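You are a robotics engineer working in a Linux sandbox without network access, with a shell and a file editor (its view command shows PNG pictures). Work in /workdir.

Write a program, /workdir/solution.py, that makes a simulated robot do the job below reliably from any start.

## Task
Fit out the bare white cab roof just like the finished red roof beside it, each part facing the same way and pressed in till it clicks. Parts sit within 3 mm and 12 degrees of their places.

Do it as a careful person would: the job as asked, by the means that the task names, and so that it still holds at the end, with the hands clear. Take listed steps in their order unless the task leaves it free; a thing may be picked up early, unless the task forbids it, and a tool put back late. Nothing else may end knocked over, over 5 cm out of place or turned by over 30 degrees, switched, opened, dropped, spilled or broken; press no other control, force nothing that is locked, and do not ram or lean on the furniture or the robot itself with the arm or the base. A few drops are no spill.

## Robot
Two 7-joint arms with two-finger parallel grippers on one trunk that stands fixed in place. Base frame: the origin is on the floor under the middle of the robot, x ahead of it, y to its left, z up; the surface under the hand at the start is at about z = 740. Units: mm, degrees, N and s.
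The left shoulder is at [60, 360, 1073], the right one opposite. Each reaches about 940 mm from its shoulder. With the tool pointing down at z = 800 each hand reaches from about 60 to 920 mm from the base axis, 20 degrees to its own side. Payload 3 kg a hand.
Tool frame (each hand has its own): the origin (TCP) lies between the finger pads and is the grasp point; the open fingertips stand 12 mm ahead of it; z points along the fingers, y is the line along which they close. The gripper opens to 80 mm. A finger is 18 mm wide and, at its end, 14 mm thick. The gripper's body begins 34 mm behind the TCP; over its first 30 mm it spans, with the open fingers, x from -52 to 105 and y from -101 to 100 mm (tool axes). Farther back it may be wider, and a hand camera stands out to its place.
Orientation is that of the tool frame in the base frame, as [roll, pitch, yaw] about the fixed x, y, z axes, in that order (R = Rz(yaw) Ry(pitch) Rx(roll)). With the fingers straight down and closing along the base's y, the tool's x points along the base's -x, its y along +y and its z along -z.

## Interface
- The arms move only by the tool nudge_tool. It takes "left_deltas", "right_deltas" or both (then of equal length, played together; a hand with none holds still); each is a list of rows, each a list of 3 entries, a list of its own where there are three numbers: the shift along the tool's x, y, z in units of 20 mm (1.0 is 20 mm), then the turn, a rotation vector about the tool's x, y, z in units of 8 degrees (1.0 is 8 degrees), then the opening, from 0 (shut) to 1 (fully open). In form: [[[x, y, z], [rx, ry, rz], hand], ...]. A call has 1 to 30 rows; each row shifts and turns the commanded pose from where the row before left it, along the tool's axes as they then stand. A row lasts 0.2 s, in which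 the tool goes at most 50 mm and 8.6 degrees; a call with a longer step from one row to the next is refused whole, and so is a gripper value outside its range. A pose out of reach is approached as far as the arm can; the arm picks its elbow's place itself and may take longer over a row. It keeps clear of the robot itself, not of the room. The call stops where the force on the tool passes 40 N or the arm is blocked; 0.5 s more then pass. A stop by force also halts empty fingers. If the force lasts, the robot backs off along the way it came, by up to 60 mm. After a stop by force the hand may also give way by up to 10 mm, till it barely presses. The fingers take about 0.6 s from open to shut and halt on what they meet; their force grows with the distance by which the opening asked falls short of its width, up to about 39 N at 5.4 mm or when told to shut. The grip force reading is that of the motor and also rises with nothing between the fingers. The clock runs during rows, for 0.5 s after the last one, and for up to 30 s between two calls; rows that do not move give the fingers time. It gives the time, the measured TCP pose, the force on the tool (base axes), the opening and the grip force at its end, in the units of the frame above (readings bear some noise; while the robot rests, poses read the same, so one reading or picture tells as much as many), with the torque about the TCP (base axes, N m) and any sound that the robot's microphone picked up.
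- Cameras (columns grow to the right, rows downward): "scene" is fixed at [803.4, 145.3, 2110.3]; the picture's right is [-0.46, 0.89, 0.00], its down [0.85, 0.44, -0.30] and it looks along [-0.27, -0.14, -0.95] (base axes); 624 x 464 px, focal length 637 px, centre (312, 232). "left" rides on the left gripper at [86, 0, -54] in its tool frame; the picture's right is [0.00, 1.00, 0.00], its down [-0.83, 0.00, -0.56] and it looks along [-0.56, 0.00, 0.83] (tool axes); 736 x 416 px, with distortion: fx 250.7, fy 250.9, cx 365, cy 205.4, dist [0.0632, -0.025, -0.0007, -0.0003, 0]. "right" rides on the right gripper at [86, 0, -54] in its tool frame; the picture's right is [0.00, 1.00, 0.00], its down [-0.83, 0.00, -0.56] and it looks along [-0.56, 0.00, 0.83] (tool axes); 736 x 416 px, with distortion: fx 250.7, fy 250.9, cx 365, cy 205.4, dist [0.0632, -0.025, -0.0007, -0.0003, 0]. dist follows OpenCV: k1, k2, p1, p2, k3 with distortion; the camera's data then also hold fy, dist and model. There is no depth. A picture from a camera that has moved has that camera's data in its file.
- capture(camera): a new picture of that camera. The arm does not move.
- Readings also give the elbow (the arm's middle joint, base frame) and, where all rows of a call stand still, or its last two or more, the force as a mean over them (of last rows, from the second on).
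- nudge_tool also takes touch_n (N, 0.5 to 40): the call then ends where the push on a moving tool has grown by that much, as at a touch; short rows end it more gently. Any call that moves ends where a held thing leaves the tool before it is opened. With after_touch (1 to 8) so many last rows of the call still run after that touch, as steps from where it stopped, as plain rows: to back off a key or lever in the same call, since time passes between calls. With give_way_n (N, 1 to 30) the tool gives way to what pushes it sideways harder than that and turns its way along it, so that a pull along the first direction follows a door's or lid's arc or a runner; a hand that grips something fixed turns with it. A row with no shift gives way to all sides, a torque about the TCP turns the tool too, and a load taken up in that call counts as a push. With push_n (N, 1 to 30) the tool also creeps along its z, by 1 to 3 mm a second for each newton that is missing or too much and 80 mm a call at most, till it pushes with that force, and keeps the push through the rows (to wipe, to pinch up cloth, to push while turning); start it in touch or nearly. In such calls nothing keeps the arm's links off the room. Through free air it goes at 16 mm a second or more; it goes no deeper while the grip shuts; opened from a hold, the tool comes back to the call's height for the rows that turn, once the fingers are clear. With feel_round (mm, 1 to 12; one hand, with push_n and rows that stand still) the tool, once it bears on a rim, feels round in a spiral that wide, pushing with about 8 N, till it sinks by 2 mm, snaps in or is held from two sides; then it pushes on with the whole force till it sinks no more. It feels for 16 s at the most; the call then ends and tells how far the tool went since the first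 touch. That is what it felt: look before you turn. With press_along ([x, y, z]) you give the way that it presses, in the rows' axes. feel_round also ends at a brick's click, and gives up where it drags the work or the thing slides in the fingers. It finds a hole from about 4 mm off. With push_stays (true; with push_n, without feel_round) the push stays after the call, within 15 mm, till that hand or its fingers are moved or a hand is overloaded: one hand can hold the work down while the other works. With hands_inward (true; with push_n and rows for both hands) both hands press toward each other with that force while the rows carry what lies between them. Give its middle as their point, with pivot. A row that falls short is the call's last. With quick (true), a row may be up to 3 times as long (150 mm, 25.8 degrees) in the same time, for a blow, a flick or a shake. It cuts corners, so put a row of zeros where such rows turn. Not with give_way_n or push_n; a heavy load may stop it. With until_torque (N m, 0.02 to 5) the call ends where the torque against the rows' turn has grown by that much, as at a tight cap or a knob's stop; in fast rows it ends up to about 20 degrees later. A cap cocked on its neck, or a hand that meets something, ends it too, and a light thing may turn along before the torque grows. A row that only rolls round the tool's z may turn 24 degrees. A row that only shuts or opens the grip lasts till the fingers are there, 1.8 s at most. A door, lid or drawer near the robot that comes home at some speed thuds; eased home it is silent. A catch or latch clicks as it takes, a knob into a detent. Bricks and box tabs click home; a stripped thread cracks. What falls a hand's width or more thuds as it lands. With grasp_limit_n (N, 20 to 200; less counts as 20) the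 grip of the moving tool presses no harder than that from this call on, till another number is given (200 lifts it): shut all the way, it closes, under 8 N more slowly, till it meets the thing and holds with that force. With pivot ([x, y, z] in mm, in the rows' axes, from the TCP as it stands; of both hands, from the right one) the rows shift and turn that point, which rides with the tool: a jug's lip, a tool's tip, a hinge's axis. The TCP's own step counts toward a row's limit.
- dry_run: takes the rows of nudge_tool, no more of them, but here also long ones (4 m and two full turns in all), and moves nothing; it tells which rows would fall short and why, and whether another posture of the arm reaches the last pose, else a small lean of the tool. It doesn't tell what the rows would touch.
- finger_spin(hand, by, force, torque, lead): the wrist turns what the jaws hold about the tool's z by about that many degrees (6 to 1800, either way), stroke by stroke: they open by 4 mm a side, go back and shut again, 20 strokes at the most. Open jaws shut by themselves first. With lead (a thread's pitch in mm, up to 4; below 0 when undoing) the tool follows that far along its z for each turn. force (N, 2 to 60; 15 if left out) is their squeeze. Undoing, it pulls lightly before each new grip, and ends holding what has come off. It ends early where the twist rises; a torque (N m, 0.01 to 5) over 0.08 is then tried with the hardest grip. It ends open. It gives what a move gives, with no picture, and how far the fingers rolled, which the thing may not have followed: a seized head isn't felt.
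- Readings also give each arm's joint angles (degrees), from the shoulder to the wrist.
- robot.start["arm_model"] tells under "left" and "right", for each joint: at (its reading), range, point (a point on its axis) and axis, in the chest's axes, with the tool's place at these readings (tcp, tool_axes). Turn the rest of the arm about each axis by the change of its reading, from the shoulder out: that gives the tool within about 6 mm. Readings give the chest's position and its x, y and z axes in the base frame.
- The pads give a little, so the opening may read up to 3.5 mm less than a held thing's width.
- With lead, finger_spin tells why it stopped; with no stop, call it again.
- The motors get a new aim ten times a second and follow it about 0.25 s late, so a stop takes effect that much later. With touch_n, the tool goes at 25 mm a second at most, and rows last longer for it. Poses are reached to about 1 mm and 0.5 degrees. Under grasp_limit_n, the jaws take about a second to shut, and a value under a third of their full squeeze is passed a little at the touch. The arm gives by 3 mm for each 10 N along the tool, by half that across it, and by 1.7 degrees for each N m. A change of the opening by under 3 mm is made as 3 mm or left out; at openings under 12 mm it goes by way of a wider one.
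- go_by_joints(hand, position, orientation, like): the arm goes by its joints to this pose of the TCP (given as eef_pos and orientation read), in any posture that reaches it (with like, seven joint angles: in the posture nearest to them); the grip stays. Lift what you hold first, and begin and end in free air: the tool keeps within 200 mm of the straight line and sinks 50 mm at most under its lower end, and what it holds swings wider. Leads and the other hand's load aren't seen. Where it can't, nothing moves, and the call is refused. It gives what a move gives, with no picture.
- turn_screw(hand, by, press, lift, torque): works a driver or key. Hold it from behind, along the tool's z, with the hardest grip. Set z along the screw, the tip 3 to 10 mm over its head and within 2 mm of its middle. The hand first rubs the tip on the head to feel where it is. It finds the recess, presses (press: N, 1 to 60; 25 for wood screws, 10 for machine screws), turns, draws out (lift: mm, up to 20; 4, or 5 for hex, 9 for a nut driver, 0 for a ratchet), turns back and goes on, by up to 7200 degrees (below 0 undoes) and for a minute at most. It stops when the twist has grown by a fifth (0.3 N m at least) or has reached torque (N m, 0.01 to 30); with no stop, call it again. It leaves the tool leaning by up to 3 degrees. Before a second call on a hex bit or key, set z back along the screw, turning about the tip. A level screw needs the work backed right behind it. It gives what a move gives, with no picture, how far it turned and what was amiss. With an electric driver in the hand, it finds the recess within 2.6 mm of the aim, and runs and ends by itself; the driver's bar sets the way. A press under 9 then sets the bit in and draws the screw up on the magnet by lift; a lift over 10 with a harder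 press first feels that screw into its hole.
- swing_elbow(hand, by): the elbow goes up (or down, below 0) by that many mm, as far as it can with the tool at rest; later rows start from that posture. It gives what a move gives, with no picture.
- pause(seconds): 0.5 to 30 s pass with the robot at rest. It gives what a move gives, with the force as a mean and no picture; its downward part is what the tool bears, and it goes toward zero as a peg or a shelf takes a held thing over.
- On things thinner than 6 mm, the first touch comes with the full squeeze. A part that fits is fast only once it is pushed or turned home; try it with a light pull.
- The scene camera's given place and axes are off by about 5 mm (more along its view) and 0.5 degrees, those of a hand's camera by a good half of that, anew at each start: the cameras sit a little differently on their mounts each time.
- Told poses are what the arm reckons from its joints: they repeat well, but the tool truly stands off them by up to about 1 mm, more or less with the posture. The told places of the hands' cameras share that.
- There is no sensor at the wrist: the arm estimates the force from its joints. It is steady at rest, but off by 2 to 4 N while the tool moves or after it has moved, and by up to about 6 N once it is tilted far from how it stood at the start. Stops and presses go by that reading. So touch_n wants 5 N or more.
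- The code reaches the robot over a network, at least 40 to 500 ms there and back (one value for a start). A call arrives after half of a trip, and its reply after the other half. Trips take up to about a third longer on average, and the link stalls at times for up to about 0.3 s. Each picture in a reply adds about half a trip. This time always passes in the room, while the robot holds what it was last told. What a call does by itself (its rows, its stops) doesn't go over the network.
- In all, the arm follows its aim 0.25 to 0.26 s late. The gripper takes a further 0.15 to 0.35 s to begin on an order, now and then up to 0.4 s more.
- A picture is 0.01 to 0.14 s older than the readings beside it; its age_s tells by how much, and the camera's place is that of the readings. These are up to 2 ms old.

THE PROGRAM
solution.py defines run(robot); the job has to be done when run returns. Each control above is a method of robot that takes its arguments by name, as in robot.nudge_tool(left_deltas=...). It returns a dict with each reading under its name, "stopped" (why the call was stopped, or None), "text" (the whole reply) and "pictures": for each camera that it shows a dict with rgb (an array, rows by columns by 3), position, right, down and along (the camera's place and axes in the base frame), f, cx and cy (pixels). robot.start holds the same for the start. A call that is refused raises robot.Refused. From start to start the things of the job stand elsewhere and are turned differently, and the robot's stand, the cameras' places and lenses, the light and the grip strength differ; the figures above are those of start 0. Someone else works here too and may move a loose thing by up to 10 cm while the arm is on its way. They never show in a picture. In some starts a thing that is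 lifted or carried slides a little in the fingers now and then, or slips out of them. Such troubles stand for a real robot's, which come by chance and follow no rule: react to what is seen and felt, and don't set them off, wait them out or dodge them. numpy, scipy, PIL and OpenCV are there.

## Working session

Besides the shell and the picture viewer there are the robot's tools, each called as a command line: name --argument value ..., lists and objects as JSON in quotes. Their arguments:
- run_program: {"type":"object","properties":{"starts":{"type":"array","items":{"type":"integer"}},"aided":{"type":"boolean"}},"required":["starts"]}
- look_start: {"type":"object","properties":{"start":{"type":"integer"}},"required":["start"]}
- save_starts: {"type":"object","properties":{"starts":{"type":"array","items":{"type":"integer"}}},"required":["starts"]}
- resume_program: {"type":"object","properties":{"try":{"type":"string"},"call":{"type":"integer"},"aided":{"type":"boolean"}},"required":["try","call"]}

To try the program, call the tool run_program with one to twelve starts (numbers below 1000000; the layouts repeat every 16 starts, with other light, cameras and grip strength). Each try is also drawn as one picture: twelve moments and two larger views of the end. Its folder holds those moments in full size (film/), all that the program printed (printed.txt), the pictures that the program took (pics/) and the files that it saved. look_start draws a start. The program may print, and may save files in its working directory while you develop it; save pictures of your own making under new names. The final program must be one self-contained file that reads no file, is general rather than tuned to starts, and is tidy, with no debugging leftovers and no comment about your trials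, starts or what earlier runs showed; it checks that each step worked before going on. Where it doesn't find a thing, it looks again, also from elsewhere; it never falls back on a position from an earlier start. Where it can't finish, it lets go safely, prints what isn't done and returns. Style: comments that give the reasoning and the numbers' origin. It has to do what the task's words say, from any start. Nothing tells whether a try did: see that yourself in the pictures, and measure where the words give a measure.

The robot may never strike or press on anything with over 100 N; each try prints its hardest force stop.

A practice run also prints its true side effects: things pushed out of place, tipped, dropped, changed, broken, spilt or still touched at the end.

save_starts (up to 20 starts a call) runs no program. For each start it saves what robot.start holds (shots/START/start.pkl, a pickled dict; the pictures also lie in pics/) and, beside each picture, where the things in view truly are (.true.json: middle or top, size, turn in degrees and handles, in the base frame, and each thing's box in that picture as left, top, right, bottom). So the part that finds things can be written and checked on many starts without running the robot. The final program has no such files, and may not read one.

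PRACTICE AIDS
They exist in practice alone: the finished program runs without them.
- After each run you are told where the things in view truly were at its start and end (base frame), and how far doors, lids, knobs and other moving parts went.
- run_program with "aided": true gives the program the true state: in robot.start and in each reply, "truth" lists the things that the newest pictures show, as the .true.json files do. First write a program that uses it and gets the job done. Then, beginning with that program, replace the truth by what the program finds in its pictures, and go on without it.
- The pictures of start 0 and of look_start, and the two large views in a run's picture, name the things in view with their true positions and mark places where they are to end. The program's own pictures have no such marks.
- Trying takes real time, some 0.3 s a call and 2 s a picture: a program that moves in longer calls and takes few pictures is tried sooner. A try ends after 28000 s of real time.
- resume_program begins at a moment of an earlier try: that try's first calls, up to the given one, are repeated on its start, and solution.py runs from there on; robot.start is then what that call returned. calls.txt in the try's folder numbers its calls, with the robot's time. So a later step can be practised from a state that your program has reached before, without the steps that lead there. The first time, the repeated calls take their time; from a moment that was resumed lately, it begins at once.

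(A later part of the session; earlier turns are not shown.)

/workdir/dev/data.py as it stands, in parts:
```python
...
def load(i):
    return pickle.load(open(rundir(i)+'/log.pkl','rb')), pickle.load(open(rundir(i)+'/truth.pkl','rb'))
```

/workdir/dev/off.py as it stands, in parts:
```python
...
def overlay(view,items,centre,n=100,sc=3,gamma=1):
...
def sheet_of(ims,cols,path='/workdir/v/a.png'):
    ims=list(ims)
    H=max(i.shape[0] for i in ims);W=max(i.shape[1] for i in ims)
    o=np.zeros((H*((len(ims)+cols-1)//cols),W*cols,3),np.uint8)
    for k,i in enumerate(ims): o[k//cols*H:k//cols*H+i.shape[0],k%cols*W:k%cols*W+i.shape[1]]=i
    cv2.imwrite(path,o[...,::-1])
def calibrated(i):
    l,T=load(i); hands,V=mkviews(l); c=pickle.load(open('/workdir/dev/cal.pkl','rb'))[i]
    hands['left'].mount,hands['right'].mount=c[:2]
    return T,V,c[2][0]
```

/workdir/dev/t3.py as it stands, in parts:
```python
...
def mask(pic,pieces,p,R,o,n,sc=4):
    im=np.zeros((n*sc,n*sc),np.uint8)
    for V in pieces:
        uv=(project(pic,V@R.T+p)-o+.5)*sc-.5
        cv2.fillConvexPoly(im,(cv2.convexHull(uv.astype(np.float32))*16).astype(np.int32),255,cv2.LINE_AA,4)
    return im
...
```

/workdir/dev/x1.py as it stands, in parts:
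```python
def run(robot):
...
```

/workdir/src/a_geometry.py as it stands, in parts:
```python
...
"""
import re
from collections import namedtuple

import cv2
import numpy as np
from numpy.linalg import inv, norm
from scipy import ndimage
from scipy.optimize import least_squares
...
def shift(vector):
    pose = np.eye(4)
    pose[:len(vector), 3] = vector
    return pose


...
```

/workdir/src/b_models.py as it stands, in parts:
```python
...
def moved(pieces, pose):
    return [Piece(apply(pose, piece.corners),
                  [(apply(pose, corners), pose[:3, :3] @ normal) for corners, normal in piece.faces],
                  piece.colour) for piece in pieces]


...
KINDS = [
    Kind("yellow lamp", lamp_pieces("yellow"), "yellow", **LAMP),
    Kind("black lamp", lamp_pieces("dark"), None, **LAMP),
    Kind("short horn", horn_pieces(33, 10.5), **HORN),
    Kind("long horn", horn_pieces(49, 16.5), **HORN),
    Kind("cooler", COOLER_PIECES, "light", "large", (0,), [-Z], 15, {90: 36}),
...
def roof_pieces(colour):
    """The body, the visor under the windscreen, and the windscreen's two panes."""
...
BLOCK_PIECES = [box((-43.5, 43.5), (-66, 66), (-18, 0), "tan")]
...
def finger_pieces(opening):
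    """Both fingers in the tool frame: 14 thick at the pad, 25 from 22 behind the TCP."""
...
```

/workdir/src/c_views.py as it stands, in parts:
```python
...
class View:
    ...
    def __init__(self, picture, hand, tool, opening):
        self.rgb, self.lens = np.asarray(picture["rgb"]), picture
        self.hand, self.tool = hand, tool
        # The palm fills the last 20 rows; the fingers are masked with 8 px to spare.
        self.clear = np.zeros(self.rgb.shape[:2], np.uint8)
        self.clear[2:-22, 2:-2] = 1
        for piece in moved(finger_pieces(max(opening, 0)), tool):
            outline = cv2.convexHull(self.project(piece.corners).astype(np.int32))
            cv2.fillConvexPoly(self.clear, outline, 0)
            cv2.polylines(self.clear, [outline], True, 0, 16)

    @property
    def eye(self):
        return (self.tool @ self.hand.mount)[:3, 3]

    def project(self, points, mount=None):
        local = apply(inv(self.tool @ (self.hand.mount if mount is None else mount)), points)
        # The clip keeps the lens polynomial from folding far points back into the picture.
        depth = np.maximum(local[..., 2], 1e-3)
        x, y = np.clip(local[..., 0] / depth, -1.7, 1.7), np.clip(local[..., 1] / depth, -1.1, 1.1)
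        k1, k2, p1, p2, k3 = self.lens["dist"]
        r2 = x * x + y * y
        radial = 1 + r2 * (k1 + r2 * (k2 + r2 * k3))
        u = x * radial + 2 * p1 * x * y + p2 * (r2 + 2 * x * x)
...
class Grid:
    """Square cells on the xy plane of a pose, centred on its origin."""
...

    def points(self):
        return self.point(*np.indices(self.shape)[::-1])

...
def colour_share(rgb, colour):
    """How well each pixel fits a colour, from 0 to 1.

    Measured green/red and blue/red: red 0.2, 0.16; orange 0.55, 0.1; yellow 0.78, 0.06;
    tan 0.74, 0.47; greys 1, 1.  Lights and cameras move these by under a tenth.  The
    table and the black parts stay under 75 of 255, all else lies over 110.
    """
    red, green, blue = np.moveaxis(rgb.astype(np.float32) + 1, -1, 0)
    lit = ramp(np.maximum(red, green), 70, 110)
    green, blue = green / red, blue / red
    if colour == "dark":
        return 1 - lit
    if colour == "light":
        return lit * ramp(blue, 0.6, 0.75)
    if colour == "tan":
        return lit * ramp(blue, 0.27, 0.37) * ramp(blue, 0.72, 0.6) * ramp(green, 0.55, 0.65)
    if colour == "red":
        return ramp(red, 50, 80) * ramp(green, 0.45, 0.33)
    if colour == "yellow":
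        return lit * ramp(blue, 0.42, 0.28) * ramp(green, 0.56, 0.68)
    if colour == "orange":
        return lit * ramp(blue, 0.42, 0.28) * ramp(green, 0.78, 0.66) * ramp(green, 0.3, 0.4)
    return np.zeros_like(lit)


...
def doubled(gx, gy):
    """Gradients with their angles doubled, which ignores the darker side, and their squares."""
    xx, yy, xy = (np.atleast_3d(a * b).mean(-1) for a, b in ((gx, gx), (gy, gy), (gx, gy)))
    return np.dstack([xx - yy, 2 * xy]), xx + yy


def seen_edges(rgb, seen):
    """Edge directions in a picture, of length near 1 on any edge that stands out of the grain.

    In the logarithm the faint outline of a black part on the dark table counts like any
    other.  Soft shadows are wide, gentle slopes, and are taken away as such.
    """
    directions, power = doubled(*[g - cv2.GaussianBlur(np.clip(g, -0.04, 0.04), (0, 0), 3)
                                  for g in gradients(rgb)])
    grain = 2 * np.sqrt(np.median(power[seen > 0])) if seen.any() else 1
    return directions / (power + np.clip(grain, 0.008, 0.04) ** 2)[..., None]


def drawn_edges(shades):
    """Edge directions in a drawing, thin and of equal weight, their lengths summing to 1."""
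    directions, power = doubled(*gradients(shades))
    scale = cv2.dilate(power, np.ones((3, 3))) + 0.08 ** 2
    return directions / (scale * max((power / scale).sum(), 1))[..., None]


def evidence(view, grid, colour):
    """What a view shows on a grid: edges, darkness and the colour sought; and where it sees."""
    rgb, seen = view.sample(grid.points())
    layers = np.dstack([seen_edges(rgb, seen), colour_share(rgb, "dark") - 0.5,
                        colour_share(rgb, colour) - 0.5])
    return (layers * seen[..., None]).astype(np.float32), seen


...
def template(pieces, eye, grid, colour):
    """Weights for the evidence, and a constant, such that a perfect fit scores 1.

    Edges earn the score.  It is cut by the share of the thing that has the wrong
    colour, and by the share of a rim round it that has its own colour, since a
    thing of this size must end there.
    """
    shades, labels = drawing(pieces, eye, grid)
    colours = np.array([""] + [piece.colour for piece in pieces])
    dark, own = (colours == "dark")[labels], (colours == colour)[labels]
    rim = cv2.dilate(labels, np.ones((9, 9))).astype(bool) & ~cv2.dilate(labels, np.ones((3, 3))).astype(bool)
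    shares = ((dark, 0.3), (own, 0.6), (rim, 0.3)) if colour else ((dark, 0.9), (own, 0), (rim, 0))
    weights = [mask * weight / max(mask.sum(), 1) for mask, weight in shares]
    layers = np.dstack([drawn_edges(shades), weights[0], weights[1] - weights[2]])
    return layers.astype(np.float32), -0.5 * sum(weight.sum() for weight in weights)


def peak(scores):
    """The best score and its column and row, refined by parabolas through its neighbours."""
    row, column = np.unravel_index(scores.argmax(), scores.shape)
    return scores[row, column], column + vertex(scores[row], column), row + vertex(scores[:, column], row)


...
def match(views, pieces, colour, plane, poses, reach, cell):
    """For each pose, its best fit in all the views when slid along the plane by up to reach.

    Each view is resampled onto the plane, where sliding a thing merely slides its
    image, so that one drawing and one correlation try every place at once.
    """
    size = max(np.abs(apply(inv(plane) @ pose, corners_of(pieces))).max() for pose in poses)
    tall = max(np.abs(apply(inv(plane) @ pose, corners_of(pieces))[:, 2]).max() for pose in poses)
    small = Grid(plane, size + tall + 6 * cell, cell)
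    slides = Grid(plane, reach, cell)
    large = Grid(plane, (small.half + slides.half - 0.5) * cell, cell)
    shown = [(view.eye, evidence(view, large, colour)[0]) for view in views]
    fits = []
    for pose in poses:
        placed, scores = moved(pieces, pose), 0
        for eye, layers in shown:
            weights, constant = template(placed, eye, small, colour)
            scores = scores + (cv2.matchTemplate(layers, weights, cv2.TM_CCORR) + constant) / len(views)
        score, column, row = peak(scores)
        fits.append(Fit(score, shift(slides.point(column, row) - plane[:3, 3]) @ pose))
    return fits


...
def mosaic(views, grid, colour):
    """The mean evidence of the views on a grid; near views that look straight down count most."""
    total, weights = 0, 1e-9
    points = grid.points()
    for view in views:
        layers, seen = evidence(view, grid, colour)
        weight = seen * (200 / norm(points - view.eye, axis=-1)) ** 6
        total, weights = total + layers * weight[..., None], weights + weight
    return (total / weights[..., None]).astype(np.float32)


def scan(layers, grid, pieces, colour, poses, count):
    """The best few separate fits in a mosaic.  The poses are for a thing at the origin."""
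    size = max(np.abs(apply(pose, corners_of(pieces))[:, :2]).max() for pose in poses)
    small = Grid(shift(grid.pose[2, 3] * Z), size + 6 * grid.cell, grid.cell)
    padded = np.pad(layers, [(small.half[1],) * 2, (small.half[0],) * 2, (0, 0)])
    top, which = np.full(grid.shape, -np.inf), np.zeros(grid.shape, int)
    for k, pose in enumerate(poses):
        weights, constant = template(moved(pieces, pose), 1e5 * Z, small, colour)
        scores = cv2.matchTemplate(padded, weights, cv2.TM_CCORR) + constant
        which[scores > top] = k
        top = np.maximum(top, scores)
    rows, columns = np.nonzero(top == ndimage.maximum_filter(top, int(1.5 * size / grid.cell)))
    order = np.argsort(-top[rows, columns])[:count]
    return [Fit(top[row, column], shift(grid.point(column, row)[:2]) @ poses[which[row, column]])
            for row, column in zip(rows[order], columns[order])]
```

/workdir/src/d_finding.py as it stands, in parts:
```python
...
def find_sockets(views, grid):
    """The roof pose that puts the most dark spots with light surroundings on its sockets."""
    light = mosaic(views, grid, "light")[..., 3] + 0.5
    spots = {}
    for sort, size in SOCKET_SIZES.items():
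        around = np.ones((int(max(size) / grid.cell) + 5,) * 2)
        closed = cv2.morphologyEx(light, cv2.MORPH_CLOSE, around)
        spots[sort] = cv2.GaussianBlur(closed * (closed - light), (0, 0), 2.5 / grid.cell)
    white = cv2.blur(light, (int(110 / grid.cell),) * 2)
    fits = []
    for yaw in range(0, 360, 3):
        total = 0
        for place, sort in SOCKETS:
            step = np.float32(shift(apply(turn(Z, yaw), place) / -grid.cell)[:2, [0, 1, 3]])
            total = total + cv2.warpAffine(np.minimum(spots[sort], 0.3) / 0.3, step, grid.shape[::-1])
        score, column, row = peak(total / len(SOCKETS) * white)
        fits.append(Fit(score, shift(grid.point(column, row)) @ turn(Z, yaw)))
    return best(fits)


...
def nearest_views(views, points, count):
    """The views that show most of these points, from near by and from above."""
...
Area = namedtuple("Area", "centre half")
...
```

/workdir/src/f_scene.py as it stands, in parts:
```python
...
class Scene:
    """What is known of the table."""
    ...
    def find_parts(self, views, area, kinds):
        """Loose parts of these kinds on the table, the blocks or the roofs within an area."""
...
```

```bash
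cd /workdir; cat src/e_arms.py src/f_scene.py; cat dev/off.py dev/data.py dev/p12.py dev/par.sh
```

```text
# ---------------------------------------------------------------------- arms

class Trouble(Exception):
    """A step did not work; the job goes on from a fresh look."""


class Hand:
    def __init__(self, name, start):
        self.name, self.side = name, 1 if name == "left" else -1
        self.shoulder = np.array([60, 360 * self.side, 1073])
        self.mount = CAMERA_MOUNT
        self.aim = read_pose(start, name)  # the commanded pose, from which rows count
        self.opening = min(start[name + "_gripper_width"], 80)
        self.roof = None  # the white roof's pose as this arm reckons it
        self.holds = None  # (kind, its pose in the tool frame)
        self.home = shift([400, 470 * self.side, 1000]) @ downward()

    def wrist(self, pose):
        """A pose's lean from the vertical as a rotation vector, and its yaw.

        The last joint turns 164 degrees either way.  The yaw is counted from the middle
        of that range, 45 degrees off the arm's own direction, and that middle comes last.
        """
        lean = swing(-Z, pose[:3, 2])
        middle = heading(pose[:3, 3] - self.shoulder) - 45 * self.side
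        yaw = heading(-(inv(lean) @ pose)[:3, 0]) - middle
        return Rotation.from_matrix(lean[:3, :3]).as_rotvec(degrees=True), (yaw + 180) % 360 - 180, middle

    def reaches(self, pose):
        """Whether a near upright pose is in reach: 790 from the shoulder, with some to spare."""
        wrist = apply(pose, -200 * Z)
        return 190 < apart(wrist, self.shoulder) < 778 and abs(self.wrist(pose)[1]) < 154

    def path(self, start, goal, count):
        """Poses along the straight line, turning the way round that the wrist allows."""
        (lean0, yaw0, middle0), (lean1, yaw1, middle1) = self.wrist(start), self.wrist(goal)
        return [shift(start[:3, 3] + share * (goal - start)[:3, 3]) @ turn(lean0 + share * (lean1 - lean0))
                @ downward(yaw0 + middle0 + share * (yaw1 + middle1 - yaw0 - middle0))
                for share in np.arange(1, count + 1) / count]


def rows_through(start, poses, opening):
    """The rows of nudge_tool that lead through the poses (20 mm and 8 degrees a unit)."""
    rows = []
    for pose in poses:
        step, start = inv(start) @ pose, pose
        spin = Rotation.from_matrix(step[:3, :3]).as_rotvec(degrees=True)
        rows.append([(step[:3, 3] / 20).tolist(), (spin / 8).tolist(), float(opening / 80)])
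    return rows


class Arms:
    """Moves, grips and pictures, each checked."""

    def __init__(self, robot):
        self.robot, self.reply = robot, robot.start
        self.hands = self.left, self.right = Hand("left", robot.start), Hand("right", robot.start)

    def other(self, hand):
        return self.right if hand is self.left else self.left

    def pose(self, hand):
        return read_pose(self.reply, hand.name)

    def width(self, hand):
        return self.reply[hand.name + "_gripper_width"]

    def play(self, paths, **options):
        """Run the hands along their paths; returns why the robot stopped early, if it did."""
        for first in range(0, max(map(len, paths.values())), 30):
            rows = {hand.name + "_deltas": rows_through(hand.aim, path[first:first + 30], hand.opening)
                    for hand, path in paths.items()}
            self.reply = self.robot.nudge_tool(**rows, **options)
            # After these the robot drops its commanded pose for the measured one.
            reset = self.reply["stopped"] or "push_n" in options or "out of reach" in self.reply["text"]
            for hand, path in paths.items():
                hand.aim = self.pose(hand) if reset else path[first:first + 30][-1]
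            if self.reply["stopped"]:
                return self.reply["stopped"]
        return None

    def steps(self, goals, pace):
        """Paths of equal length in rows of at most pace mm and 8.2 degrees (8.6 are allowed)."""
        count = int(max(norm((goal - hand.aim)[:3, 3]) for hand, goal in goals.items()) / pace) + 1
        while True:
            paths = {hand: hand.path(hand.aim, goal, count) for hand, goal in goals.items()}
            largest = max(8 * norm(row[1]) for hand, path in paths.items()
                          for row in rows_through(hand.aim, path, 0))
            if largest <= 8.2:
                return paths
            count = int(count * largest / 8.2) + 1

    def move(self, goals, pace=45):
        """Move through free air and come to rest."""
        paths = {hand: path + 2 * path[-1:] for hand, path in self.steps(goals, pace).items()}
        stopped = self.play(paths)
        self.check_loads()
        if stopped:
            raise Trouble(f"a move was stopped: {stopped}")

    def go(self, hand, goal, pace=45):
        """Move one hand, which has to arrive."""
        self.move({hand: goal}, pace)
        if norm((self.pose(hand) - goal)[:3, 3]) > 3 or angle(self.pose(hand)[:3, 0], goal[:3, 0]) > 3:
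            raise Trouble(f"the {hand.name} hand fell short of its goal")

    def creep(self, hand, goal, force=7):
        """Move slowly till a touch; returns how far short of the goal that left the hand."""
        stopped = self.play(self.steps({hand: goal}, 4), touch_n=force)
        self.check_loads()
        return norm((self.pose(hand) - goal)[:3, 3]) if stopped else 0.0

    def set_jaws(self, hand, opening):
        hand.opening = opening
        self.play({hand: [hand.aim] * 2})

    def check_loads(self):
        """Shut jaws that held a part read under 0.6 once it has slipped out."""
        for hand in self.hands:
            if hand.holds and self.width(hand) < 0.6:
                name, hand.holds = hand.holds[0].name, None
                raise Trouble(f"the {name} slipped out of the {hand.name} hand")

    def look(self, hand):
        picture = self.robot.capture(camera=hand.name)["pictures"][hand.name]
        return View(picture, hand, self.pose(hand), self.width(hand))


def camera_at(position, yaw=0.0, tilt=0.0):
    """The tool pose that puts the camera at a position."""
    return shift(position) @ downward(yaw, tilt) @ shift(-CAMERA_MOUNT[:3, 3])


# --------------------------------------------------------------------- scene

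class Part:
    """A loose part: its kind, its pose, the height it rests on and how well it was seen."""

    def __init__(self, kind, pose, level, score):
        self.kind, self.pose, self.level, self.score = kind, pose, level, score
        self.failures = 0

    @property
    def middle(self):
        return apply(self.pose, self.kind.middle)

    @property
    def upright(self):
        return angle(self.pose[:3, 2], Z) < 25


def within(pose, half, points):
    """Which points lie, seen from above, in a rectangle about a pose."""
    return (np.abs(apply(inv(pose), points)[..., :2]) < half).all(-1)


ROOF_HALF, BLOCK_HALF = np.array([88, 84]), np.array([43.5, 66])


class Scene:
    """What is known of the table."""

    def __init__(self):
        self.views = []  # the latest survey
        self.white = self.red = None
        self.blocks, self.loose = [], []
        self.pattern = {}  # socket: (kind, facing), as on the red roof
        self.fitted = set()
        self.clutter = np.zeros((0, 3))

    def seat(self, roof, socket):
        return roof @ shift(socket[0]) @ turn(Z, self.pattern[socket][1])

    def open_sockets(self, kind=None):
        return [socket for socket, (wanted, _) in self.pattern.items()
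                if socket not in self.fitted and kind in (None, wanted)]

    def level_at(self, point):
        """The height of the known top under a point."""
        if any(within(roof, ROOF_HALF, point) for roof in (self.white, self.red)):
            return ROOF_TOP
        return BLOCK_TOP if any(within(block, BLOCK_HALF, point) for block in self.blocks) else TABLE

    def obstacles(self, near, level=TABLE, without=None):
        """Points on all that stands higher than level within a hand's span of a place."""
        things = [(ROOF_SURFACE, roof) for roof in (self.white, self.red)]
        things += [(BLOCK_SURFACE, block) for block in self.blocks]
        things += [(part.kind.surface[::3], part.pose) for part in self.loose if part is not without]
        things += [(self.pattern[socket][0].surface[::3], self.seat(roof, socket))
                   for roof, sockets in ((self.red, self.pattern), (self.white, self.fitted))
                   for socket in sockets]
        points = np.vstack([self.clutter, *[apply(pose, surface) for surface, pose in things]])
        reach = norm(points[:, :2] - near[:2], axis=1)
        # Only the fingers come lower than 30 mm over the level, and they stay within 80.
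        return points[(points[:, 2] > level + 1.5) & (reach < np.where(points[:, 2] > level + 30, 170, 90))]

    def find_parts(self, views, area, kinds):
        """Loose parts of these kinds on the table, the blocks or the roofs within an area."""
        tops = [(TABLE, area)] + [(BLOCK_TOP, Area(block[:2, 3], 75)) for block in self.blocks]
        found = []
        for level, patch in tops:
            mosaics = {}
            for kind in kinds:
                rests = [kind.lying(down) for down in kind.rests] + [kind.standing()] * (level == BLOCK_TOP)
                # The mosaic is sharp in one plane: that of a flat top, else 9 mm up.
                height = 22 if kind.socket == "large" else 9
                grid = Grid(shift([*patch.centre, level + height]), patch.half, 1.0)
                if (height, kind.colour) not in mosaics:
                    mosaics[height, kind.colour] = mosaic(views, grid, kind.colour)
                poses = [shift(level * Z) @ turn(Z, yaw) @ rest for rest in rests for yaw in range(0, 360, 15)]
                rough = scan(mosaics[height, kind.colour], grid, kind.pieces, kind.colour, poses, 40)
                places = [place for fit in rough if fit.score > -0.12
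                          if self.level_at(place := apply(fit.pose, kind.middle)) == level]
                for place in places[:(len(self.open_sockets(kind)) + 1) * (1 if kind.colour else 2)]:
                    place = np.array([*place[:2], level])
                    near = nearest_views(views, Grid(shift(place + 7 * Z), 12, 6).points().reshape(-1, 3), 3)
                    fit = fit_part(near, kind, place, rests, 10, 0.8)
                    found.append(Part(kind, fit.pose, level, fit.score))
        parts = []
        for part in sorted(found, key=lambda part: -part.score):
            if all(apart(part.middle, other.middle) > 14 for other in parts):
                parts.append(part)
        return parts

    def find_clutter(self, area):
        """Points on whatever else shows against the dark table.

        Heights are not measured: small things count as stray screws, others as 45 mm tall.
        """
        grid = Grid(shift([*area.centre, TABLE + 3]), area.half, 1.5)
        points = grid.points()
        lit, seen = np.ones(grid.shape), np.zeros(grid.shape, bool)
        for view in self.views:
            rgb, sees = view.sample(points)
            lit = np.where(sees, np.minimum(lit, 1 - colour_share(rgb, "dark")), lit)
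            seen |= sees > 0
        other = (lit > 0.5) & seen
        for pose, half in [(self.white, ROOF_HALF), (self.red, ROOF_HALF), *[(b, BLOCK_HALF) for b in self.blocks]]:
            other &= ~within(pose, half + 8, points)
        for part in self.loose:
            cover = np.zeros(grid.shape, np.uint8)
            outline = cv2.convexHull(grid.cells(apply(part.pose, part.kind.surface)).astype(np.int32))
            other &= cv2.dilate(cv2.fillConvexPoly(cover, outline, 1), np.ones((5, 5))) == 0
        labels, count = ndimage.label(other)
        areas = np.bincount(labels.ravel())[labels] * grid.cell ** 2
        # Specks of paint are smaller than 14 square mm.  What lies nearer the robot than
        # the roofs by over 100 mm and is large is the floor beyond the table's edge.
        floor = (areas > 150) & (points[..., 0] < min(self.white[0, 3], self.red[0, 3]) - 100)
        points[..., 2] = TABLE + np.where(areas > 150, 45, 6)
        return points[other & (areas > 14) & ~floor]


import glob,sys,pickle,time
for f in sorted(glob.glob('/workdir/src/*.py')): exec(compile(open(f).read(),f,'exec'))
exec(open('/workdir/dev/data.py').read())
np.set_printoptions(precision=2, suppress=True, linewidth=200)
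class FakeHand:
    def __init__(s,name): s.name=name; s.mount=CAMERA_MOUNT.copy()
def mkviews(l,hands=None):
    hands=hands or {h:FakeHand(h) for h in('left','right')}; out=[]
    for tag,h,pic,rd,_ in l:
        if h=='scene': continue
        v=View(pic,hands[h],read_pose(rd,h),rd[h+'_gripper_width']); v.tag=tag; out.append(v)
    return hands,out
def tpose(t,z): return shift([*t['centre'][:2],z])@turn(Z,t['yaw'])
def named(T,n): return [t for t in T if n in t['name']]
def overlay(view,items,centre,n=100,sc=3,gamma=1):
    o=np.round(view.project(np.array(centre,float))-n/2).astype(int)
    im=cv2.warpAffine(view.rgb,np.float32([[1,0,-o[0]],[0,1,-o[1]]]),(n,n))
    im=cv2.resize((255*(im/255.)**gamma).astype(np.uint8),None,fx=sc,fy=sc,interpolation=cv2.INTER_CUBIC)
    for pieces,pose in items:
        for pc in moved(pieces,pose):
            uv=(view.project(pc.corners)-o+.5)*sc-.5
            cv2.polylines(im,[(cv2.convexHull(uv.astype(np.float32))*16).astype(np.int32)],True,(0,255,0),1,cv2.LINE_AA,4)
    return im
def sheet_of(ims,cols,path='/workdir/v/a.png'):
    ims=list(ims)
    H=max(i.shape[0] for i in ims);W=max(i.shape[1] for i in ims)
    o=np.zeros((H*((len(ims)+cols-1)//cols),W*cols,3),np.uint8)
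    for k,i in enumerate(ims): o[k//cols*H:k//cols*H+i.shape[0],k%cols*W:k%cols*W+i.shape[1]]=i
    cv2.imwrite(path,o[...,::-1])
def calibrated(i):
    l,T=load(i); hands,V=mkviews(l); c=pickle.load(open('/workdir/dev/cal.pkl','rb'))[i]
    hands['left'].mount,hands['right'].mount=c[:2]
    return T,V,c[2][0]
import pickle, numpy as np
def rundir(i): return '/workdir/runs/00%d_start%d'%(7 if i<8 else 8,i)
def load(i):
    return pickle.load(open(rundir(i)+'/log.pkl','rb')), pickle.load(open(rundir(i)+'/truth.pkl','rb'))
exec(open('/workdir/dev/off.py').read())
for i in map(int,sys.argv[1:]):
    T,V,roof=calibrated(i); S=Scene(); S.views=[v for v in V if v.tag=='survey']; t0=time.time(); S.white=roof
    W=[v for v in V if v.tag in('over','survey')]; area=Area(roof[:2,3],(300,520))
    S.red=find_large(W,area,roof_pieces('red'),'red',ROOF_TOP,1)[0].pose
    S.blocks=[b.pose for b in find_large(W,area,BLOCK_PIECES,'tan',BLOCK_TOP,2)]
    S.pattern={s:read_socket(W,S.red,s)[0][1:] for s in SOCKETS}
    area=Area(roof[:2,3],(270,420)); P=S.find_parts(S.views,area,KINDS); s=''
    for k in KINDS:
        nm={'ye':'lamp','bl':'lamp','sh':'short','lo':'long','co':'cooler','be':'beacon','ae':'aerial'}[k.name[:2]]
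        s+=' | '+k.name[:2]+' '+' '.join('%.0f%s'%(100*p.score,'*' if min(apart(t['centre'],p.middle) for t in named(T,nm))<5 else '') for p in P if p.kind is k)
        S.loose+=[p for p in P if p.kind is k][:len(S.open_sockets(k))]
    S.clutter=S.find_clutter(area)
    print(i,s,'%.0fs'%(time.time()-t0),flush=True)
    pickle.dump(dict(white=S.white,red=S.red,blocks=S.blocks,clutter=S.clutter,pattern={s:(k.name,f) for s,(k,f) in S.pattern.items()},loose=[(p.kind.name,p.pose,p.level,p.score) for p in S.loose]),open('/workdir/dev/scene%d.pkl'%i,'wb'))
export OMP_NUM_THREADS=1 OPENBLAS_NUM_THREADS=1 OPENCV_FOR_THREADS_NUM=1; (python3 $1 0 1 2 3 4 5 6 7 > /tmp/a.txt &  python3 $1 8 9 10 11 12 13 14 15 > /tmp/b.txt; wait); cat /tmp/a.txt /tmp/b.txt
```

View /workdir/start0/pics/000_scene.png

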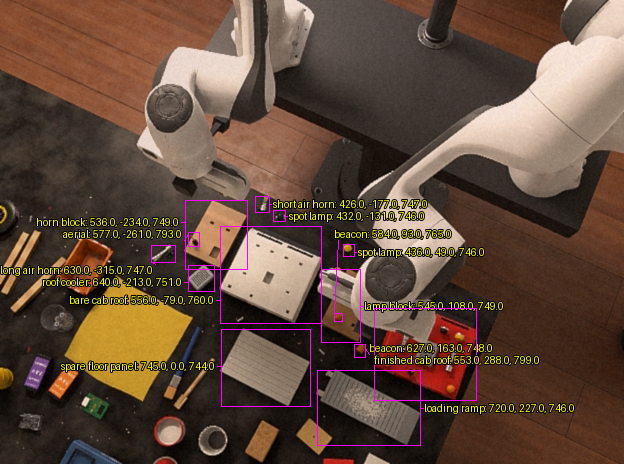

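```bash
cd /workdir; cat dev/x1.py | head -80; echo ------; cat dev/e5.py; echo -----; cat dev/e6.py; ls runs
```

```text
def run(robot):
    A=Arms(robot); h=A.left
    red=[t for t in robot.start['truth'] if t['name']=='finished cab roof'][0]
    RR=shift([*red['centre'][:2],780])@turn(Z,red['yaw']); knob=apply(RR,[17,71.2,78])
    A.move({A.right:A.right.home}); h.opening=0
    r=robot.dry_run(left_deltas=rows_through(h.aim,[shift([600,200,900])@downward(-100),shift([900,200,900])@downward(-100),shift([600,200,900])@downward(-190),shift([600,200,900])@downward(-250)],0)); print({k:v for k,v in r.items() if k not in('truth',)})
    r=robot.dry_run(left_deltas=rows_through(h.aim,[shift([600,200,900])@downward(-100)],0)); print({k:v for k,v in r.items() if k not in('truth',)})
    sets=[[(x,0) for x in(14,18,22,26,30,34,40,50,60,70,80,90,100,106,112)],[(x,y) for y in(22,30,45) for x in(14,18,21,24,28,32,40,60,90)],[(-x,y) for y in(0,20,45) for x in(14,18,21,24,28,32,40,50,56)],[(x,y) for y in(70,92,100,105) for x in(0,14,18,21,24,28)]]
    k={(556,-79):0,(610,80):1,(648,90):2,(458,-13):3}[tuple(int(a) for a in [t for t in robot.start['truth'] if t['name']=='bare cab roof'][0]['centre'][:2])]
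    for x,y in sets[k]:
        # fingers behind the rear edge of the roof
        yaw=min(np.arange(-190,100,10),key=lambda w: (apply(downward(w),[x,y,0])[0] if h.reaches(shift(knob)@downward(w)@shift([-x,-y,0])) else 1e9))
        P=shift(knob)@downward(yaw)@shift([-x,-y,0])
        A.move({h:shift([0,0,25])@P}) if abs(h.wrist(h.aim)[1]-h.wrist(P)[1])>5 or h.aim[2,3]>850 else None
        A.move({h:shift([0,0,-24])@P})
        s=A.creep(h,shift([0,0,-62])@P,5)
        print((x,y),'%.1f'%(A.pose(h)[2,3]-858),'touch' if s else 'free',np.round(A.reply['left_ft_force'],0))
        A.move({h:shift([0,0,25 if s>30 else -24])@shift(h.aim[:2,3]-P[:2,3])@P})
        A.move({h:shift([0,0,25])@P})
------
def run(robot):
    g=Rig(robot); roof=np.array([556,-79,780.]); RR=rot([0,0,1],-87)
    park={'left':[450,380,1000],'right':[450,-380,1000]}
    for h in('left','right'): go(g,h,park[h],tool(),**Q)
    def job(A,B,name,seat,pegdir,hz,zB,opB,sg,sock,yawB,off,feel,opA=.3):
        s=SIDE[A]
        p=np.array([seat[0],seat[1],753.5])+11*d2(pegdir); R=tool(pegdir-180)
        go(g,A,[p[0],p[1],900],R,op=opA,**Q); go(g,A,p+[0,0,20],R,**Q); go(g,A,p,R,step=10,**Q); snap(g,A,'prepick'); g.grip(A,0,1); short(g,A,'pick')
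        go(g,A,[p[0],p[1],930],R,**Q); snap(g,A,'picked')
        tb=np.radians(40); z_B=np.array([0,s*np.sin(tb),-np.cos(tb)]); zA=np.array([0,-s*np.cos(tb),-np.sin(tb)])
        RA=np.stack([z_B,np.cross(zA,z_B),zA],1); H=np.array([520,0,930.])
        go(g,A,H,RA); RB=frame(z_B,sg*zA); pB=H+RA@[-11-zB,0,13.5-hz]
        go(g,B,pB-70*z_B,RB,op=opB); snap(g,B,'far'); snap(g,A,'farA')
        go(g,B,pB-25*z_B,RB,step=20,**Q); snap(g,B,'near')
        go(g,B,pB,RB,step=8); snap(g,B,'at'); snap(g,A,'atA'); snap(g,'scene')
        g.grip(B,0,1); short(g,B,'B shut'); short(g,A,'A');
        g.grip(A,.25,2); short(g,B,'A open'); go(g,B,pB-40*z_B,RB,step=15,**Q); snap(g,A,'afterA'); snap(g,B,'afterB')
        go(g,A,park[A],tool(0),**Q)
        t=roof+RR@[sock[0],sock[1],0]; R=tool(yawB); t=t+R@[off[0],off[1],0]
        go(g,B,t+[0,0,110],R,**Q); exact(g,B,t+[0,0,zB+11],R); short(g,B,'hover'); snap(g,B,'hover'); print(t+[0,0,zB]); tr(g,name,t)
        g.play(B,[[[0,0,.25],[0,0,0],0]]*3,touch_n=6); short(g,B,'touch')
        if feel:
            g.play(B,[[[0,0,0],[0,0,0],0]]*3,push_n=25,feel_round=4); short(g,B,'feel')
        else:
            g.play(B,[[[0,0,0],[0,0,0],0]]*10,push_n=25); short(g,B,'push')
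        snap(g,B,'in'); tr(g,name,t)
        g.grip(B,opB,2); go(g,B,t+[0,0,130],R,**Q); snap(g,B,'done'); tr(g,name,t); tr(g,'bare cab roof',t)
        go(g,B,park[B],tool(0),**Q)
    job('left','right','spot lamp',np.array([436,49,0])+7*d2(61),61,6.7,16,.35,1,(51,-34.5),93,(0,0),False)
    job('right','left','spot lamp',np.array([432,-131,0])+7*d2(253),253,6.7,16,.35,-1,(17,-34.5),-87,(2.5,1.5),True,.2)
    g.save()
-----
def run(robot):
    g=Rig(robot); T={}
    def note():
        for t in g.log[-1][4]: T[(t['name'],tuple(t['centre']))]=t
    for t in robot.start['truth']: T[(t['name'],tuple(t['centre']))]=t
    both(g,{h:camat([490,230*SIDE[h],1090],tool(0,20)) for h in SIDE},op=0)
    for h in SIDE: snap(g,h,'over'); note()
    c=np.array([t for t in T.values() if t['name']=='bare cab roof'][0]['centre']); c[2]=780
    for dx,tilt,cols in((-110,25,(0,1,2)),(30,8,(2,1,0))):
        for k in cols:
            both(g,{'left':camat([c[0]+dx,c[1]+90+130*k,980],tool(0,tilt)),'right':camat([c[0]+dx,c[1]-300+130*k,980],tool(0,tilt))})
            for h in SIDE: snap(g,h,'survey'); note()
    park={'left':([400,470,1000],tool()),'right':([400,-470,1000],tool())}
    both(g,park)
    parts=[t for t in T.values() if any(n in t['name'] for n in('spot lamp','air horn','beacon','cooler','aerial'))]
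    red=[t for t in T.values() if t['name']=='finished cab roof'][0]
    tall=[(np.array(red['centre'])+rot([0,0,1],red['yaw'])@[17,71,0],150)]+[(np.array(t['centre']),70) for t in parts if t['name']=='aerial']
    for h in SIDE:
        s=SIDE[h]
        for yaw,tilt in((0,10),(-90*s,20),(-180*s,25),(-90*s,0)):
            R=tool(yaw,tilt); both(g,{h:camat(c-rot([0,0,1],yaw)@[1,0,0]*(50 if tilt>5 else 110)+[0,0,185 if tilt>5 else 150],R)}); snap(g,h,'cal')
        mine=sorted([t for t in parts if (t['centre'][1]>c[1]-20)==(h=='left')],key=lambda t:t['centre'][1])
        for yaw in(-90*s,0):
            for t in mine:
                p=np.array(t['centre']); R=tool(yaw); p=p+rot([0,0,1],yaw)@[35,0,0]
                z=875 if any(np.linalg.norm((p-a)[:2])<r for a,r in tall) else 822
                both(g,{h:([p[0],p[1],880],R)}) if z<875 else None
                both(g,{h:([p[0],p[1],z],R)}); snap(g,h,'close %s %d %d'%(t['name'],*t['centre'][:2]))
                if z<875: go(g,h,[p[0],p[1],880],R,**Q)
            mine=mine[::-1]
        both(g,park)
    g.save(); pickle.dump(list(T.values()),open('truth.pkl','wb'))
002_start0
003_start0
004_start1
004_start2
004_start4
005_start0
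006_start0
007_start0
007_start1
007_start2
007_start3
007_start4
007_start5
007_start6
007_start7
008_start10
008_start11
008_start12
008_start13
008_start14
008_start15
008_start8
008_start9
009_start0
009_start1
009_start2
009_start3
```

```bash
cd /workdir; sleep 100; cat /tmp/a.txt /tmp/b.txt | tail -16 | grep -E "^(6|7|14|15) "; cat > dev/p13.py <<'EOF'
exec(open('/workdir/dev/off.py').read())
import cProfile,pstats
i=2
T,V,roof=calibrated(i); S=Scene(); S.views=[v for v in V if v.tag=='survey']; S.white=roof
d=pickle.load(open('/workdir/dev/scene%d.pkl'%i,'rb')); K={k.name:k for k in KINDS}
S.red,S.blocks=d['red'],d['blocks']; S.pattern={s:(K[k],f) for s,(k,f) in d['pattern'].items()}
area=Area(roof[:2,3],(270,420))
cProfile.run('P=S.find_parts(S.views,area,KINDS)','/tmp/prof')
pstats.Stats('/tmp/prof').sort_stats('cumtime').print_stats(22)
for p in P: print(p.kind.name,p.middle,p.level,'%.2f'%p.score,p.upright)
for t in T:
    if any(n in t['name'] for n in('lamp','horn','beacon','cooler','aerial','roof')): print(t['name'],t['centre'])
EOF
OMP_NUM_THREADS=1 OPENBLAS_NUM_THREADS=1 OPENCV_FOR_THREADS_NUM=1 python3 dev/p13.py | cut -c1-150
```

```text
6  | ye 55* 43* -26 | bl 39* 35* 22 20 12 3 | sh 37* | lo 37* 6 | co 51* | be 59* 31* | ae 44 44 40* 38 38 34 98s
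7  | ye 55* 38* | bl 37* 32* 26 25 24 23 -28 | sh 10 | lo 39* 10 | co 60* | be 53* 47* | ae 43 42 39 37* 30 92s
14  | ye 52* 39 | bl 45* 43* 27 26 22 19 | sh 45* | lo 57* 14 | co 43* -25 | be 54* 54* | ae 53 51 45 35* 34 92s
15  | ye 59* 48* -27 | bl 41* 38* 24 23 18 1 | sh 32* | lo 42* 6 | co 53* | be 47* 34* | ae 45 42 41 40 37 33 95s
Sun Dec 27 10:32:41 2026    /tmp/prof

         2595858 function calls in 87.281 seconds

   Ordered by: cumulative time
   List reduced from 229 to 22 due to restriction <22>

   ncalls  tottime  percall  cumtime  percall filename:lineno(function)
        1    0.000    0.000   87.293   87.293 {built-in method builtins.exec}
        1    0.002    0.002   87.293   87.293 <string>:1(<module>)
        1    0.019    0.019   87.291   87.291 /workdir/src/f_scene.py:64(find_parts)
     4854   55.519    0.011   55.519    0.011 {matchTemplate}
       25    0.006    0.000   36.273    1.451 /workdir/src/d_finding.py:125(fit_part)
      125    0.342    0.003   36.198    0.290 /workdir/src/c_views.py:201(match)
       21    0.863    0.041   35.708    1.700 /workdir/src/c_views.py:243(scan)
       15    1.241    0.083   15.146    1.010 /workdir/src/c_views.py:232(mosaic)
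      555    0.412    0.001   14.969    0.027 /workdir/src/c_views.py:132(evidence)
     4854    1.788    0.000   11.832    0.002 /workdir/src/c_views.py:168(template)
      555    0.505    0.001    6.510    0.012 /workdir/src/c_views.py:113(seen_edges)
       50    0.005    0.000    6.280    0.126 /workdir/src/d_finding.py:82(refine)
     1005    0.011    0.000    5.131    0.005 /workdir/src/c_views.py:44(sample)
     5409    0.331    0.000    4.590    0.001 /workdir/src/c_views.py:107(doubled)
     4854    0.469    0.000    4.331    0.001 /workdir/src/c_views.py:140(drawing)
    21636    0.468    0.000    3.892    0.000 /workdir/src/c_views.py:109(<genexpr>)
    81301    3.860    0.000    3.860    0.000 {method 'reduce' of 'numpy.ufunc' objects}
    41061    0.058    0.000    3.793    0.000 {method 'mean' of 'numpy.ndarray' objects}
     4854    0.590    0.000    3.394    0.001 /workdir/src/c_views.py:125(drawn_edges)
     1005    1.602    0.002    2.870    0.003 /workdir/src/c_views.py:31(project)
   117609    2.636    0.000    2.682    0.000 /workdir/src/a_geometry.py:68(apply)


cooler [742.39 -52.67 751.5 ] 740.0 0.58 True
beacon [521.41 343.81 747.76] 740.0 0.51 False
beacon [512.3    8.55 747.76] 740.0 0.48 False
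aerial [885.68  -8.15 744.34] 740.0 0.46 False
yellow lamp [745.49 252.58 746.5 ] 740.0 0.46 False
aerial [567.2   88.31 744.34] 740.0 0.45 False
black lamp [512.12 203.48 746.5 ] 740.0 0.43 False
aerial [642.12 -98.64 793.  ] 758.0 0.42 True
aerial [713.59 271.98 762.34] 758.0 0.40 False
aerial [780.49 344.85 744.34] 740.0 0.38 False
aerial [790.63 116.51 744.34] 740.0 0.37 False
long horn [ 628.44 -202.76  747.  ] 740.0 0.35 False
short horn [ 687.75 -124.32  747.  ] 740.0 0.32 False
black lamp [509.5  357.23 746.5 ] 740.0 0.26 False
yellow lamp [649.2  201.32 746.5 ] 740.0 0.23 False
black lamp [823.53 275.24 746.5 ] 740.0 0.23 False
black lamp [724.46 252.1  746.5 ] 740.0 0.22 False
black lamp [509.53  38.87 746.5 ] 740.0 0.22 False
long horn [792.6  203.69 747.  ] 740.0 0.07 False
black lamp [633.5  -45.64 765.  ] 758.0 -0.13 True
bare cab roof [648.0, 90.0, 760.0]
spot lamp [649.0, 201.0, 746.0]
spot lamp [512.0, 203.0, 746.0]
spot lamp [749.0, 197.0, 746.0]
spot lamp [745.0, 252.0, 746.0]
long air horn [628.0, -202.0, 747.0]
short air horn [688.0, -124.0, 747.0]
beacon [521.0, 343.0, 748.0]
beacon [512.0, 8.0, 748.0]
roof cooler [742.0, -52.0, 751.0]
aerial [641.0, -98.0, 793.0]
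lamp block [645.0, 258.0, 749.0]
finished cab roof [648.0, 428.0, 799.0]
horn block [600.0, -72.0, 749.0]
```

```bash
cd /workdir; python3 - <<'EOF'
import re
p='src/a_geometry.py'; s=open(p).read()
s=s.replace("import re\nfrom collections","import copy\nimport re\nfrom collections").replace("from scipy import ndimage","from scipy import fft, ndimage")
open(p,'w').write(s)
p='src/c_views.py'; s=open(p).read()
s=s.replace('''        for piece in moved(finger_pieces(max(opening, 0)), tool):
            outline = cv2.convexHull(self.project(piece.corners).astype(np.int32))
            cv2.fillConvexPoly(self.clear, outline, 0)
            cv2.polylines(self.clear, [outline], True, 0, 16)
''','''        for piece in moved(finger_pieces(max(opening, 0)), tool):
            self.hide(piece.corners, 8)

    def hide(self, corners, spare):
        outline = cv2.convexHull(self.project(corners).astype(np.int32))
        cv2.fillConvexPoly(self.clear, outline, 0)
        cv2.polylines(self.clear, [outline], True, 0, 2 * spare)

    def behind(self, solids, height):
        """This view without what the solids hide of a level plane."""
        view = copy.copy(self)
        view.clear = self.clear.copy()
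        for points in solids:
            if points[:, 2].max() > height:
                view.hide(np.maximum(points, [-np.inf, -np.inf, height]), 1)
        return view
''')
s=s.replace('''    if colour == "dark":
        return 1 - lit
''','''    if colour == "dark":
        return 1 - lit
    if colour == "lit":
        return lit
''')
s=s.replace('''    xx, yy, xy = (np.atleast_3d(a * b).mean(-1) for a, b in ((gx, gx), (gy, gy), (gx, gy)))
    return np.dstack([xx - yy, 2 * xy]), xx + yy
''','''    xx, yy, xy = (a * b if a.ndim == 2 else cv2.transform(a * b, np.full((1, 3), 1 / 3))
                  for a, b in ((gx, gx), (gy, gy), (gx, gy)))
    return np.array([xx - yy, 2 * xy]), xx + yy
''')
s=s.replace("(power + np.clip(grain, 0.008, 0.04) ** 2)[..., None]","(power + np.clip(grain, 0.008, 0.04) ** 2)")
s=s.replace("(scale * max((power / scale).sum(), 1))[..., None]","(scale * max((power / scale).sum(), 1))")
s=s.replace('''    layers = np.dstack([seen_edges(rgb, seen), colour_share(rgb, "dark") - 0.5,
                        colour_share(rgb, colour) - 0.5])
    return (layers * seen[..., None]).astype(np.float32), seen
''','''    layers = [*seen_edges(rgb, seen), colour_share(rgb, "dark") - 0.5, colour_share(rgb, colour) - 0.5]
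    return np.float32(layers) * seen, seen
''')
s=s.replace('''    shares = ((dark, 0.3), (own, 0.6), (rim, 0.3)) if colour else ((dark, 0.9), (own, 0), (rim, 0))
    weights = [mask * weight / max(mask.sum(), 1) for mask, weight in shares]
    layers = np.dstack([drawn_edges(shades), weights[0], weights[1] - weights[2]])
    return layers.astype(np.float32), -0.5 * sum(weight.sum() for weight in weights)
''','''    shares = ((dark, 0.3 if own.any() else 0.9), (own, 0.6), (rim, 0.3))
    weights = [mask * weight / max(mask.sum(), 1) for mask, weight in shares]
    layers = [*drawn_edges(shades), weights[0], weights[1] - weights[2]]
    return np.float32(layers), -0.5 * sum(weight.sum() for weight in weights)


class Correlator:
    """Scores a template at every place where it lies wholly within the evidence."""

    def __init__(self, layers):
        self.shape = np.array(layers.shape[1:])
        self.padded = [fft.next_fast_len(length, True) for length in self.shape]
        self.spectrum = fft.rfft2(layers, self.padded)

    def scores(self, weights, constant):
        spectrum = fft.fft(fft.rfft(weights, self.padded[1]), self.padded[0], axis=1)
        rows, columns = self.shape - weights.shape[1:] + 1
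        return fft.irfft2((self.spectrum * spectrum.conj()).sum(0), self.padded)[:rows, :columns] + constant
''')
s=s.replace('''    shown = [(view.eye, evidence(view, large, colour)[0]) for view in views]
    fits = []
    for pose in poses:
        placed, scores = moved(pieces, pose), 0
        for eye, layers in shown:
            weights, constant = template(placed, eye, small, colour)
            scores = scores + (cv2.matchTemplate(layers, weights, cv2.TM_CCORR) + constant) / len(views)
        score, column, row = peak(scores)
''','''    shown = [(view.eye, Correlator(evidence(view, large, colour)[0])) for view in views]
    fits = []
    for pose in poses:
        placed = moved(pieces, pose)
        scores = [picture.scores(*template(placed, eye, small, colour)) for eye, picture in shown]
        score, column, row = peak(np.mean(scores, 0))
''')
s=s.replace('''    total, weights = 0, 1e-9
    points = grid.points()
    for view in views:
        layers, seen = evidence(view, grid, colour)
        weight = seen * (200 / norm(points - view.eye, axis=-1)) ** 6
        total, weights = total + layers * weight[..., None], weights + weight
    return (total / weights[..., None]).astype(np.float32)
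''','''    total, weights = 0, 1e-9
    for view in views:
        layers, seen = evidence(view, grid, colour)
        weight = seen * np.float32(200 / norm(grid.points - view.eye, axis=-1)) ** 6
        total, weights = total + layers * weight, weights + weight
    return total / weights
''')
s=s.replace('''    padded = np.pad(layers, [(small.half[1],) * 2, (small.half[0],) * 2, (0, 0)])
''','''    picture = Correlator(np.pad(layers, [(0, 0), (small.half[1],) * 2, (small.half[0],) * 2]))
''')
s=s.replace('''        weights, constant = template(moved(pieces, pose), 1e5 * Z, small, colour)
        scores = cv2.matchTemplate(padded, weights, cv2.TM_CCORR) + constant
''','''        scores = picture.scores(*template(moved(pieces, pose), 1e5 * Z, small, colour))
''')
s=s.replace('''    def points(self):
''','''    @cached_property
    def points(self):
''').replace("grid.points()","grid.points")
open(p,'w').write(s)
for p in('src/d_finding.py','src/f_scene.py'):
    s=open(p).read(); s=s.replace(".points()",".points").replace('"light")[..., 3]','"light")[3]'); open(p,'w').write(s)
p='src/a_geometry.py'; s=open(p).read()
s=s.replace("from collections import namedtuple\n","from collections import namedtuple\nfrom functools import cached_property\n"); open(p,'w').write(s)
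EOF
cat > dev/p14.py <<'EOF'
exec(open('/workdir/dev/off.py').read())
def scene_of(i):
    T,V,roof=calibrated(i); S=Scene(); S.views=[v for v in V if v.tag=='survey']; S.white=roof
    d=pickle.load(open('/workdir/dev/scene%d.pkl'%i,'rb')); K={k.name:k for k in KINDS}
    S.red,S.blocks=d['red'],d['blocks']; S.pattern={s:(K[k],f) for s,(k,f) in d['pattern'].items()}
    return T,V,S
T,V,S=scene_of(2)
solids=[piece.corners for roof in (S.white,S.red) for piece in moved(roof_pieces('light')[:2],roof)]+[moved(BLOCK_PIECES,b)[0].corners for b in S.blocks]
W=[v.behind(solids,749) for v in S.views]
ims=[]
for c in([749,197,746],[649,201,746]):
    near=nearest_views(W,Grid(shift(c),12,6).points.reshape(-1,3),4)
    for v in near:
        v2=copy.copy(v); v2.rgb=v.rgb.copy(); v2.rgb[...,2]=np.where(v.clear,v.rgb[...,2],200)
        ims.append(overlay(v2,[],c,70,4,.6))
    ims+=[ims[-1]*0]*(4-len(near))
sheet_of(ims,4)
EOF
python3 dev/p14.py
```

```text
(no output)
```

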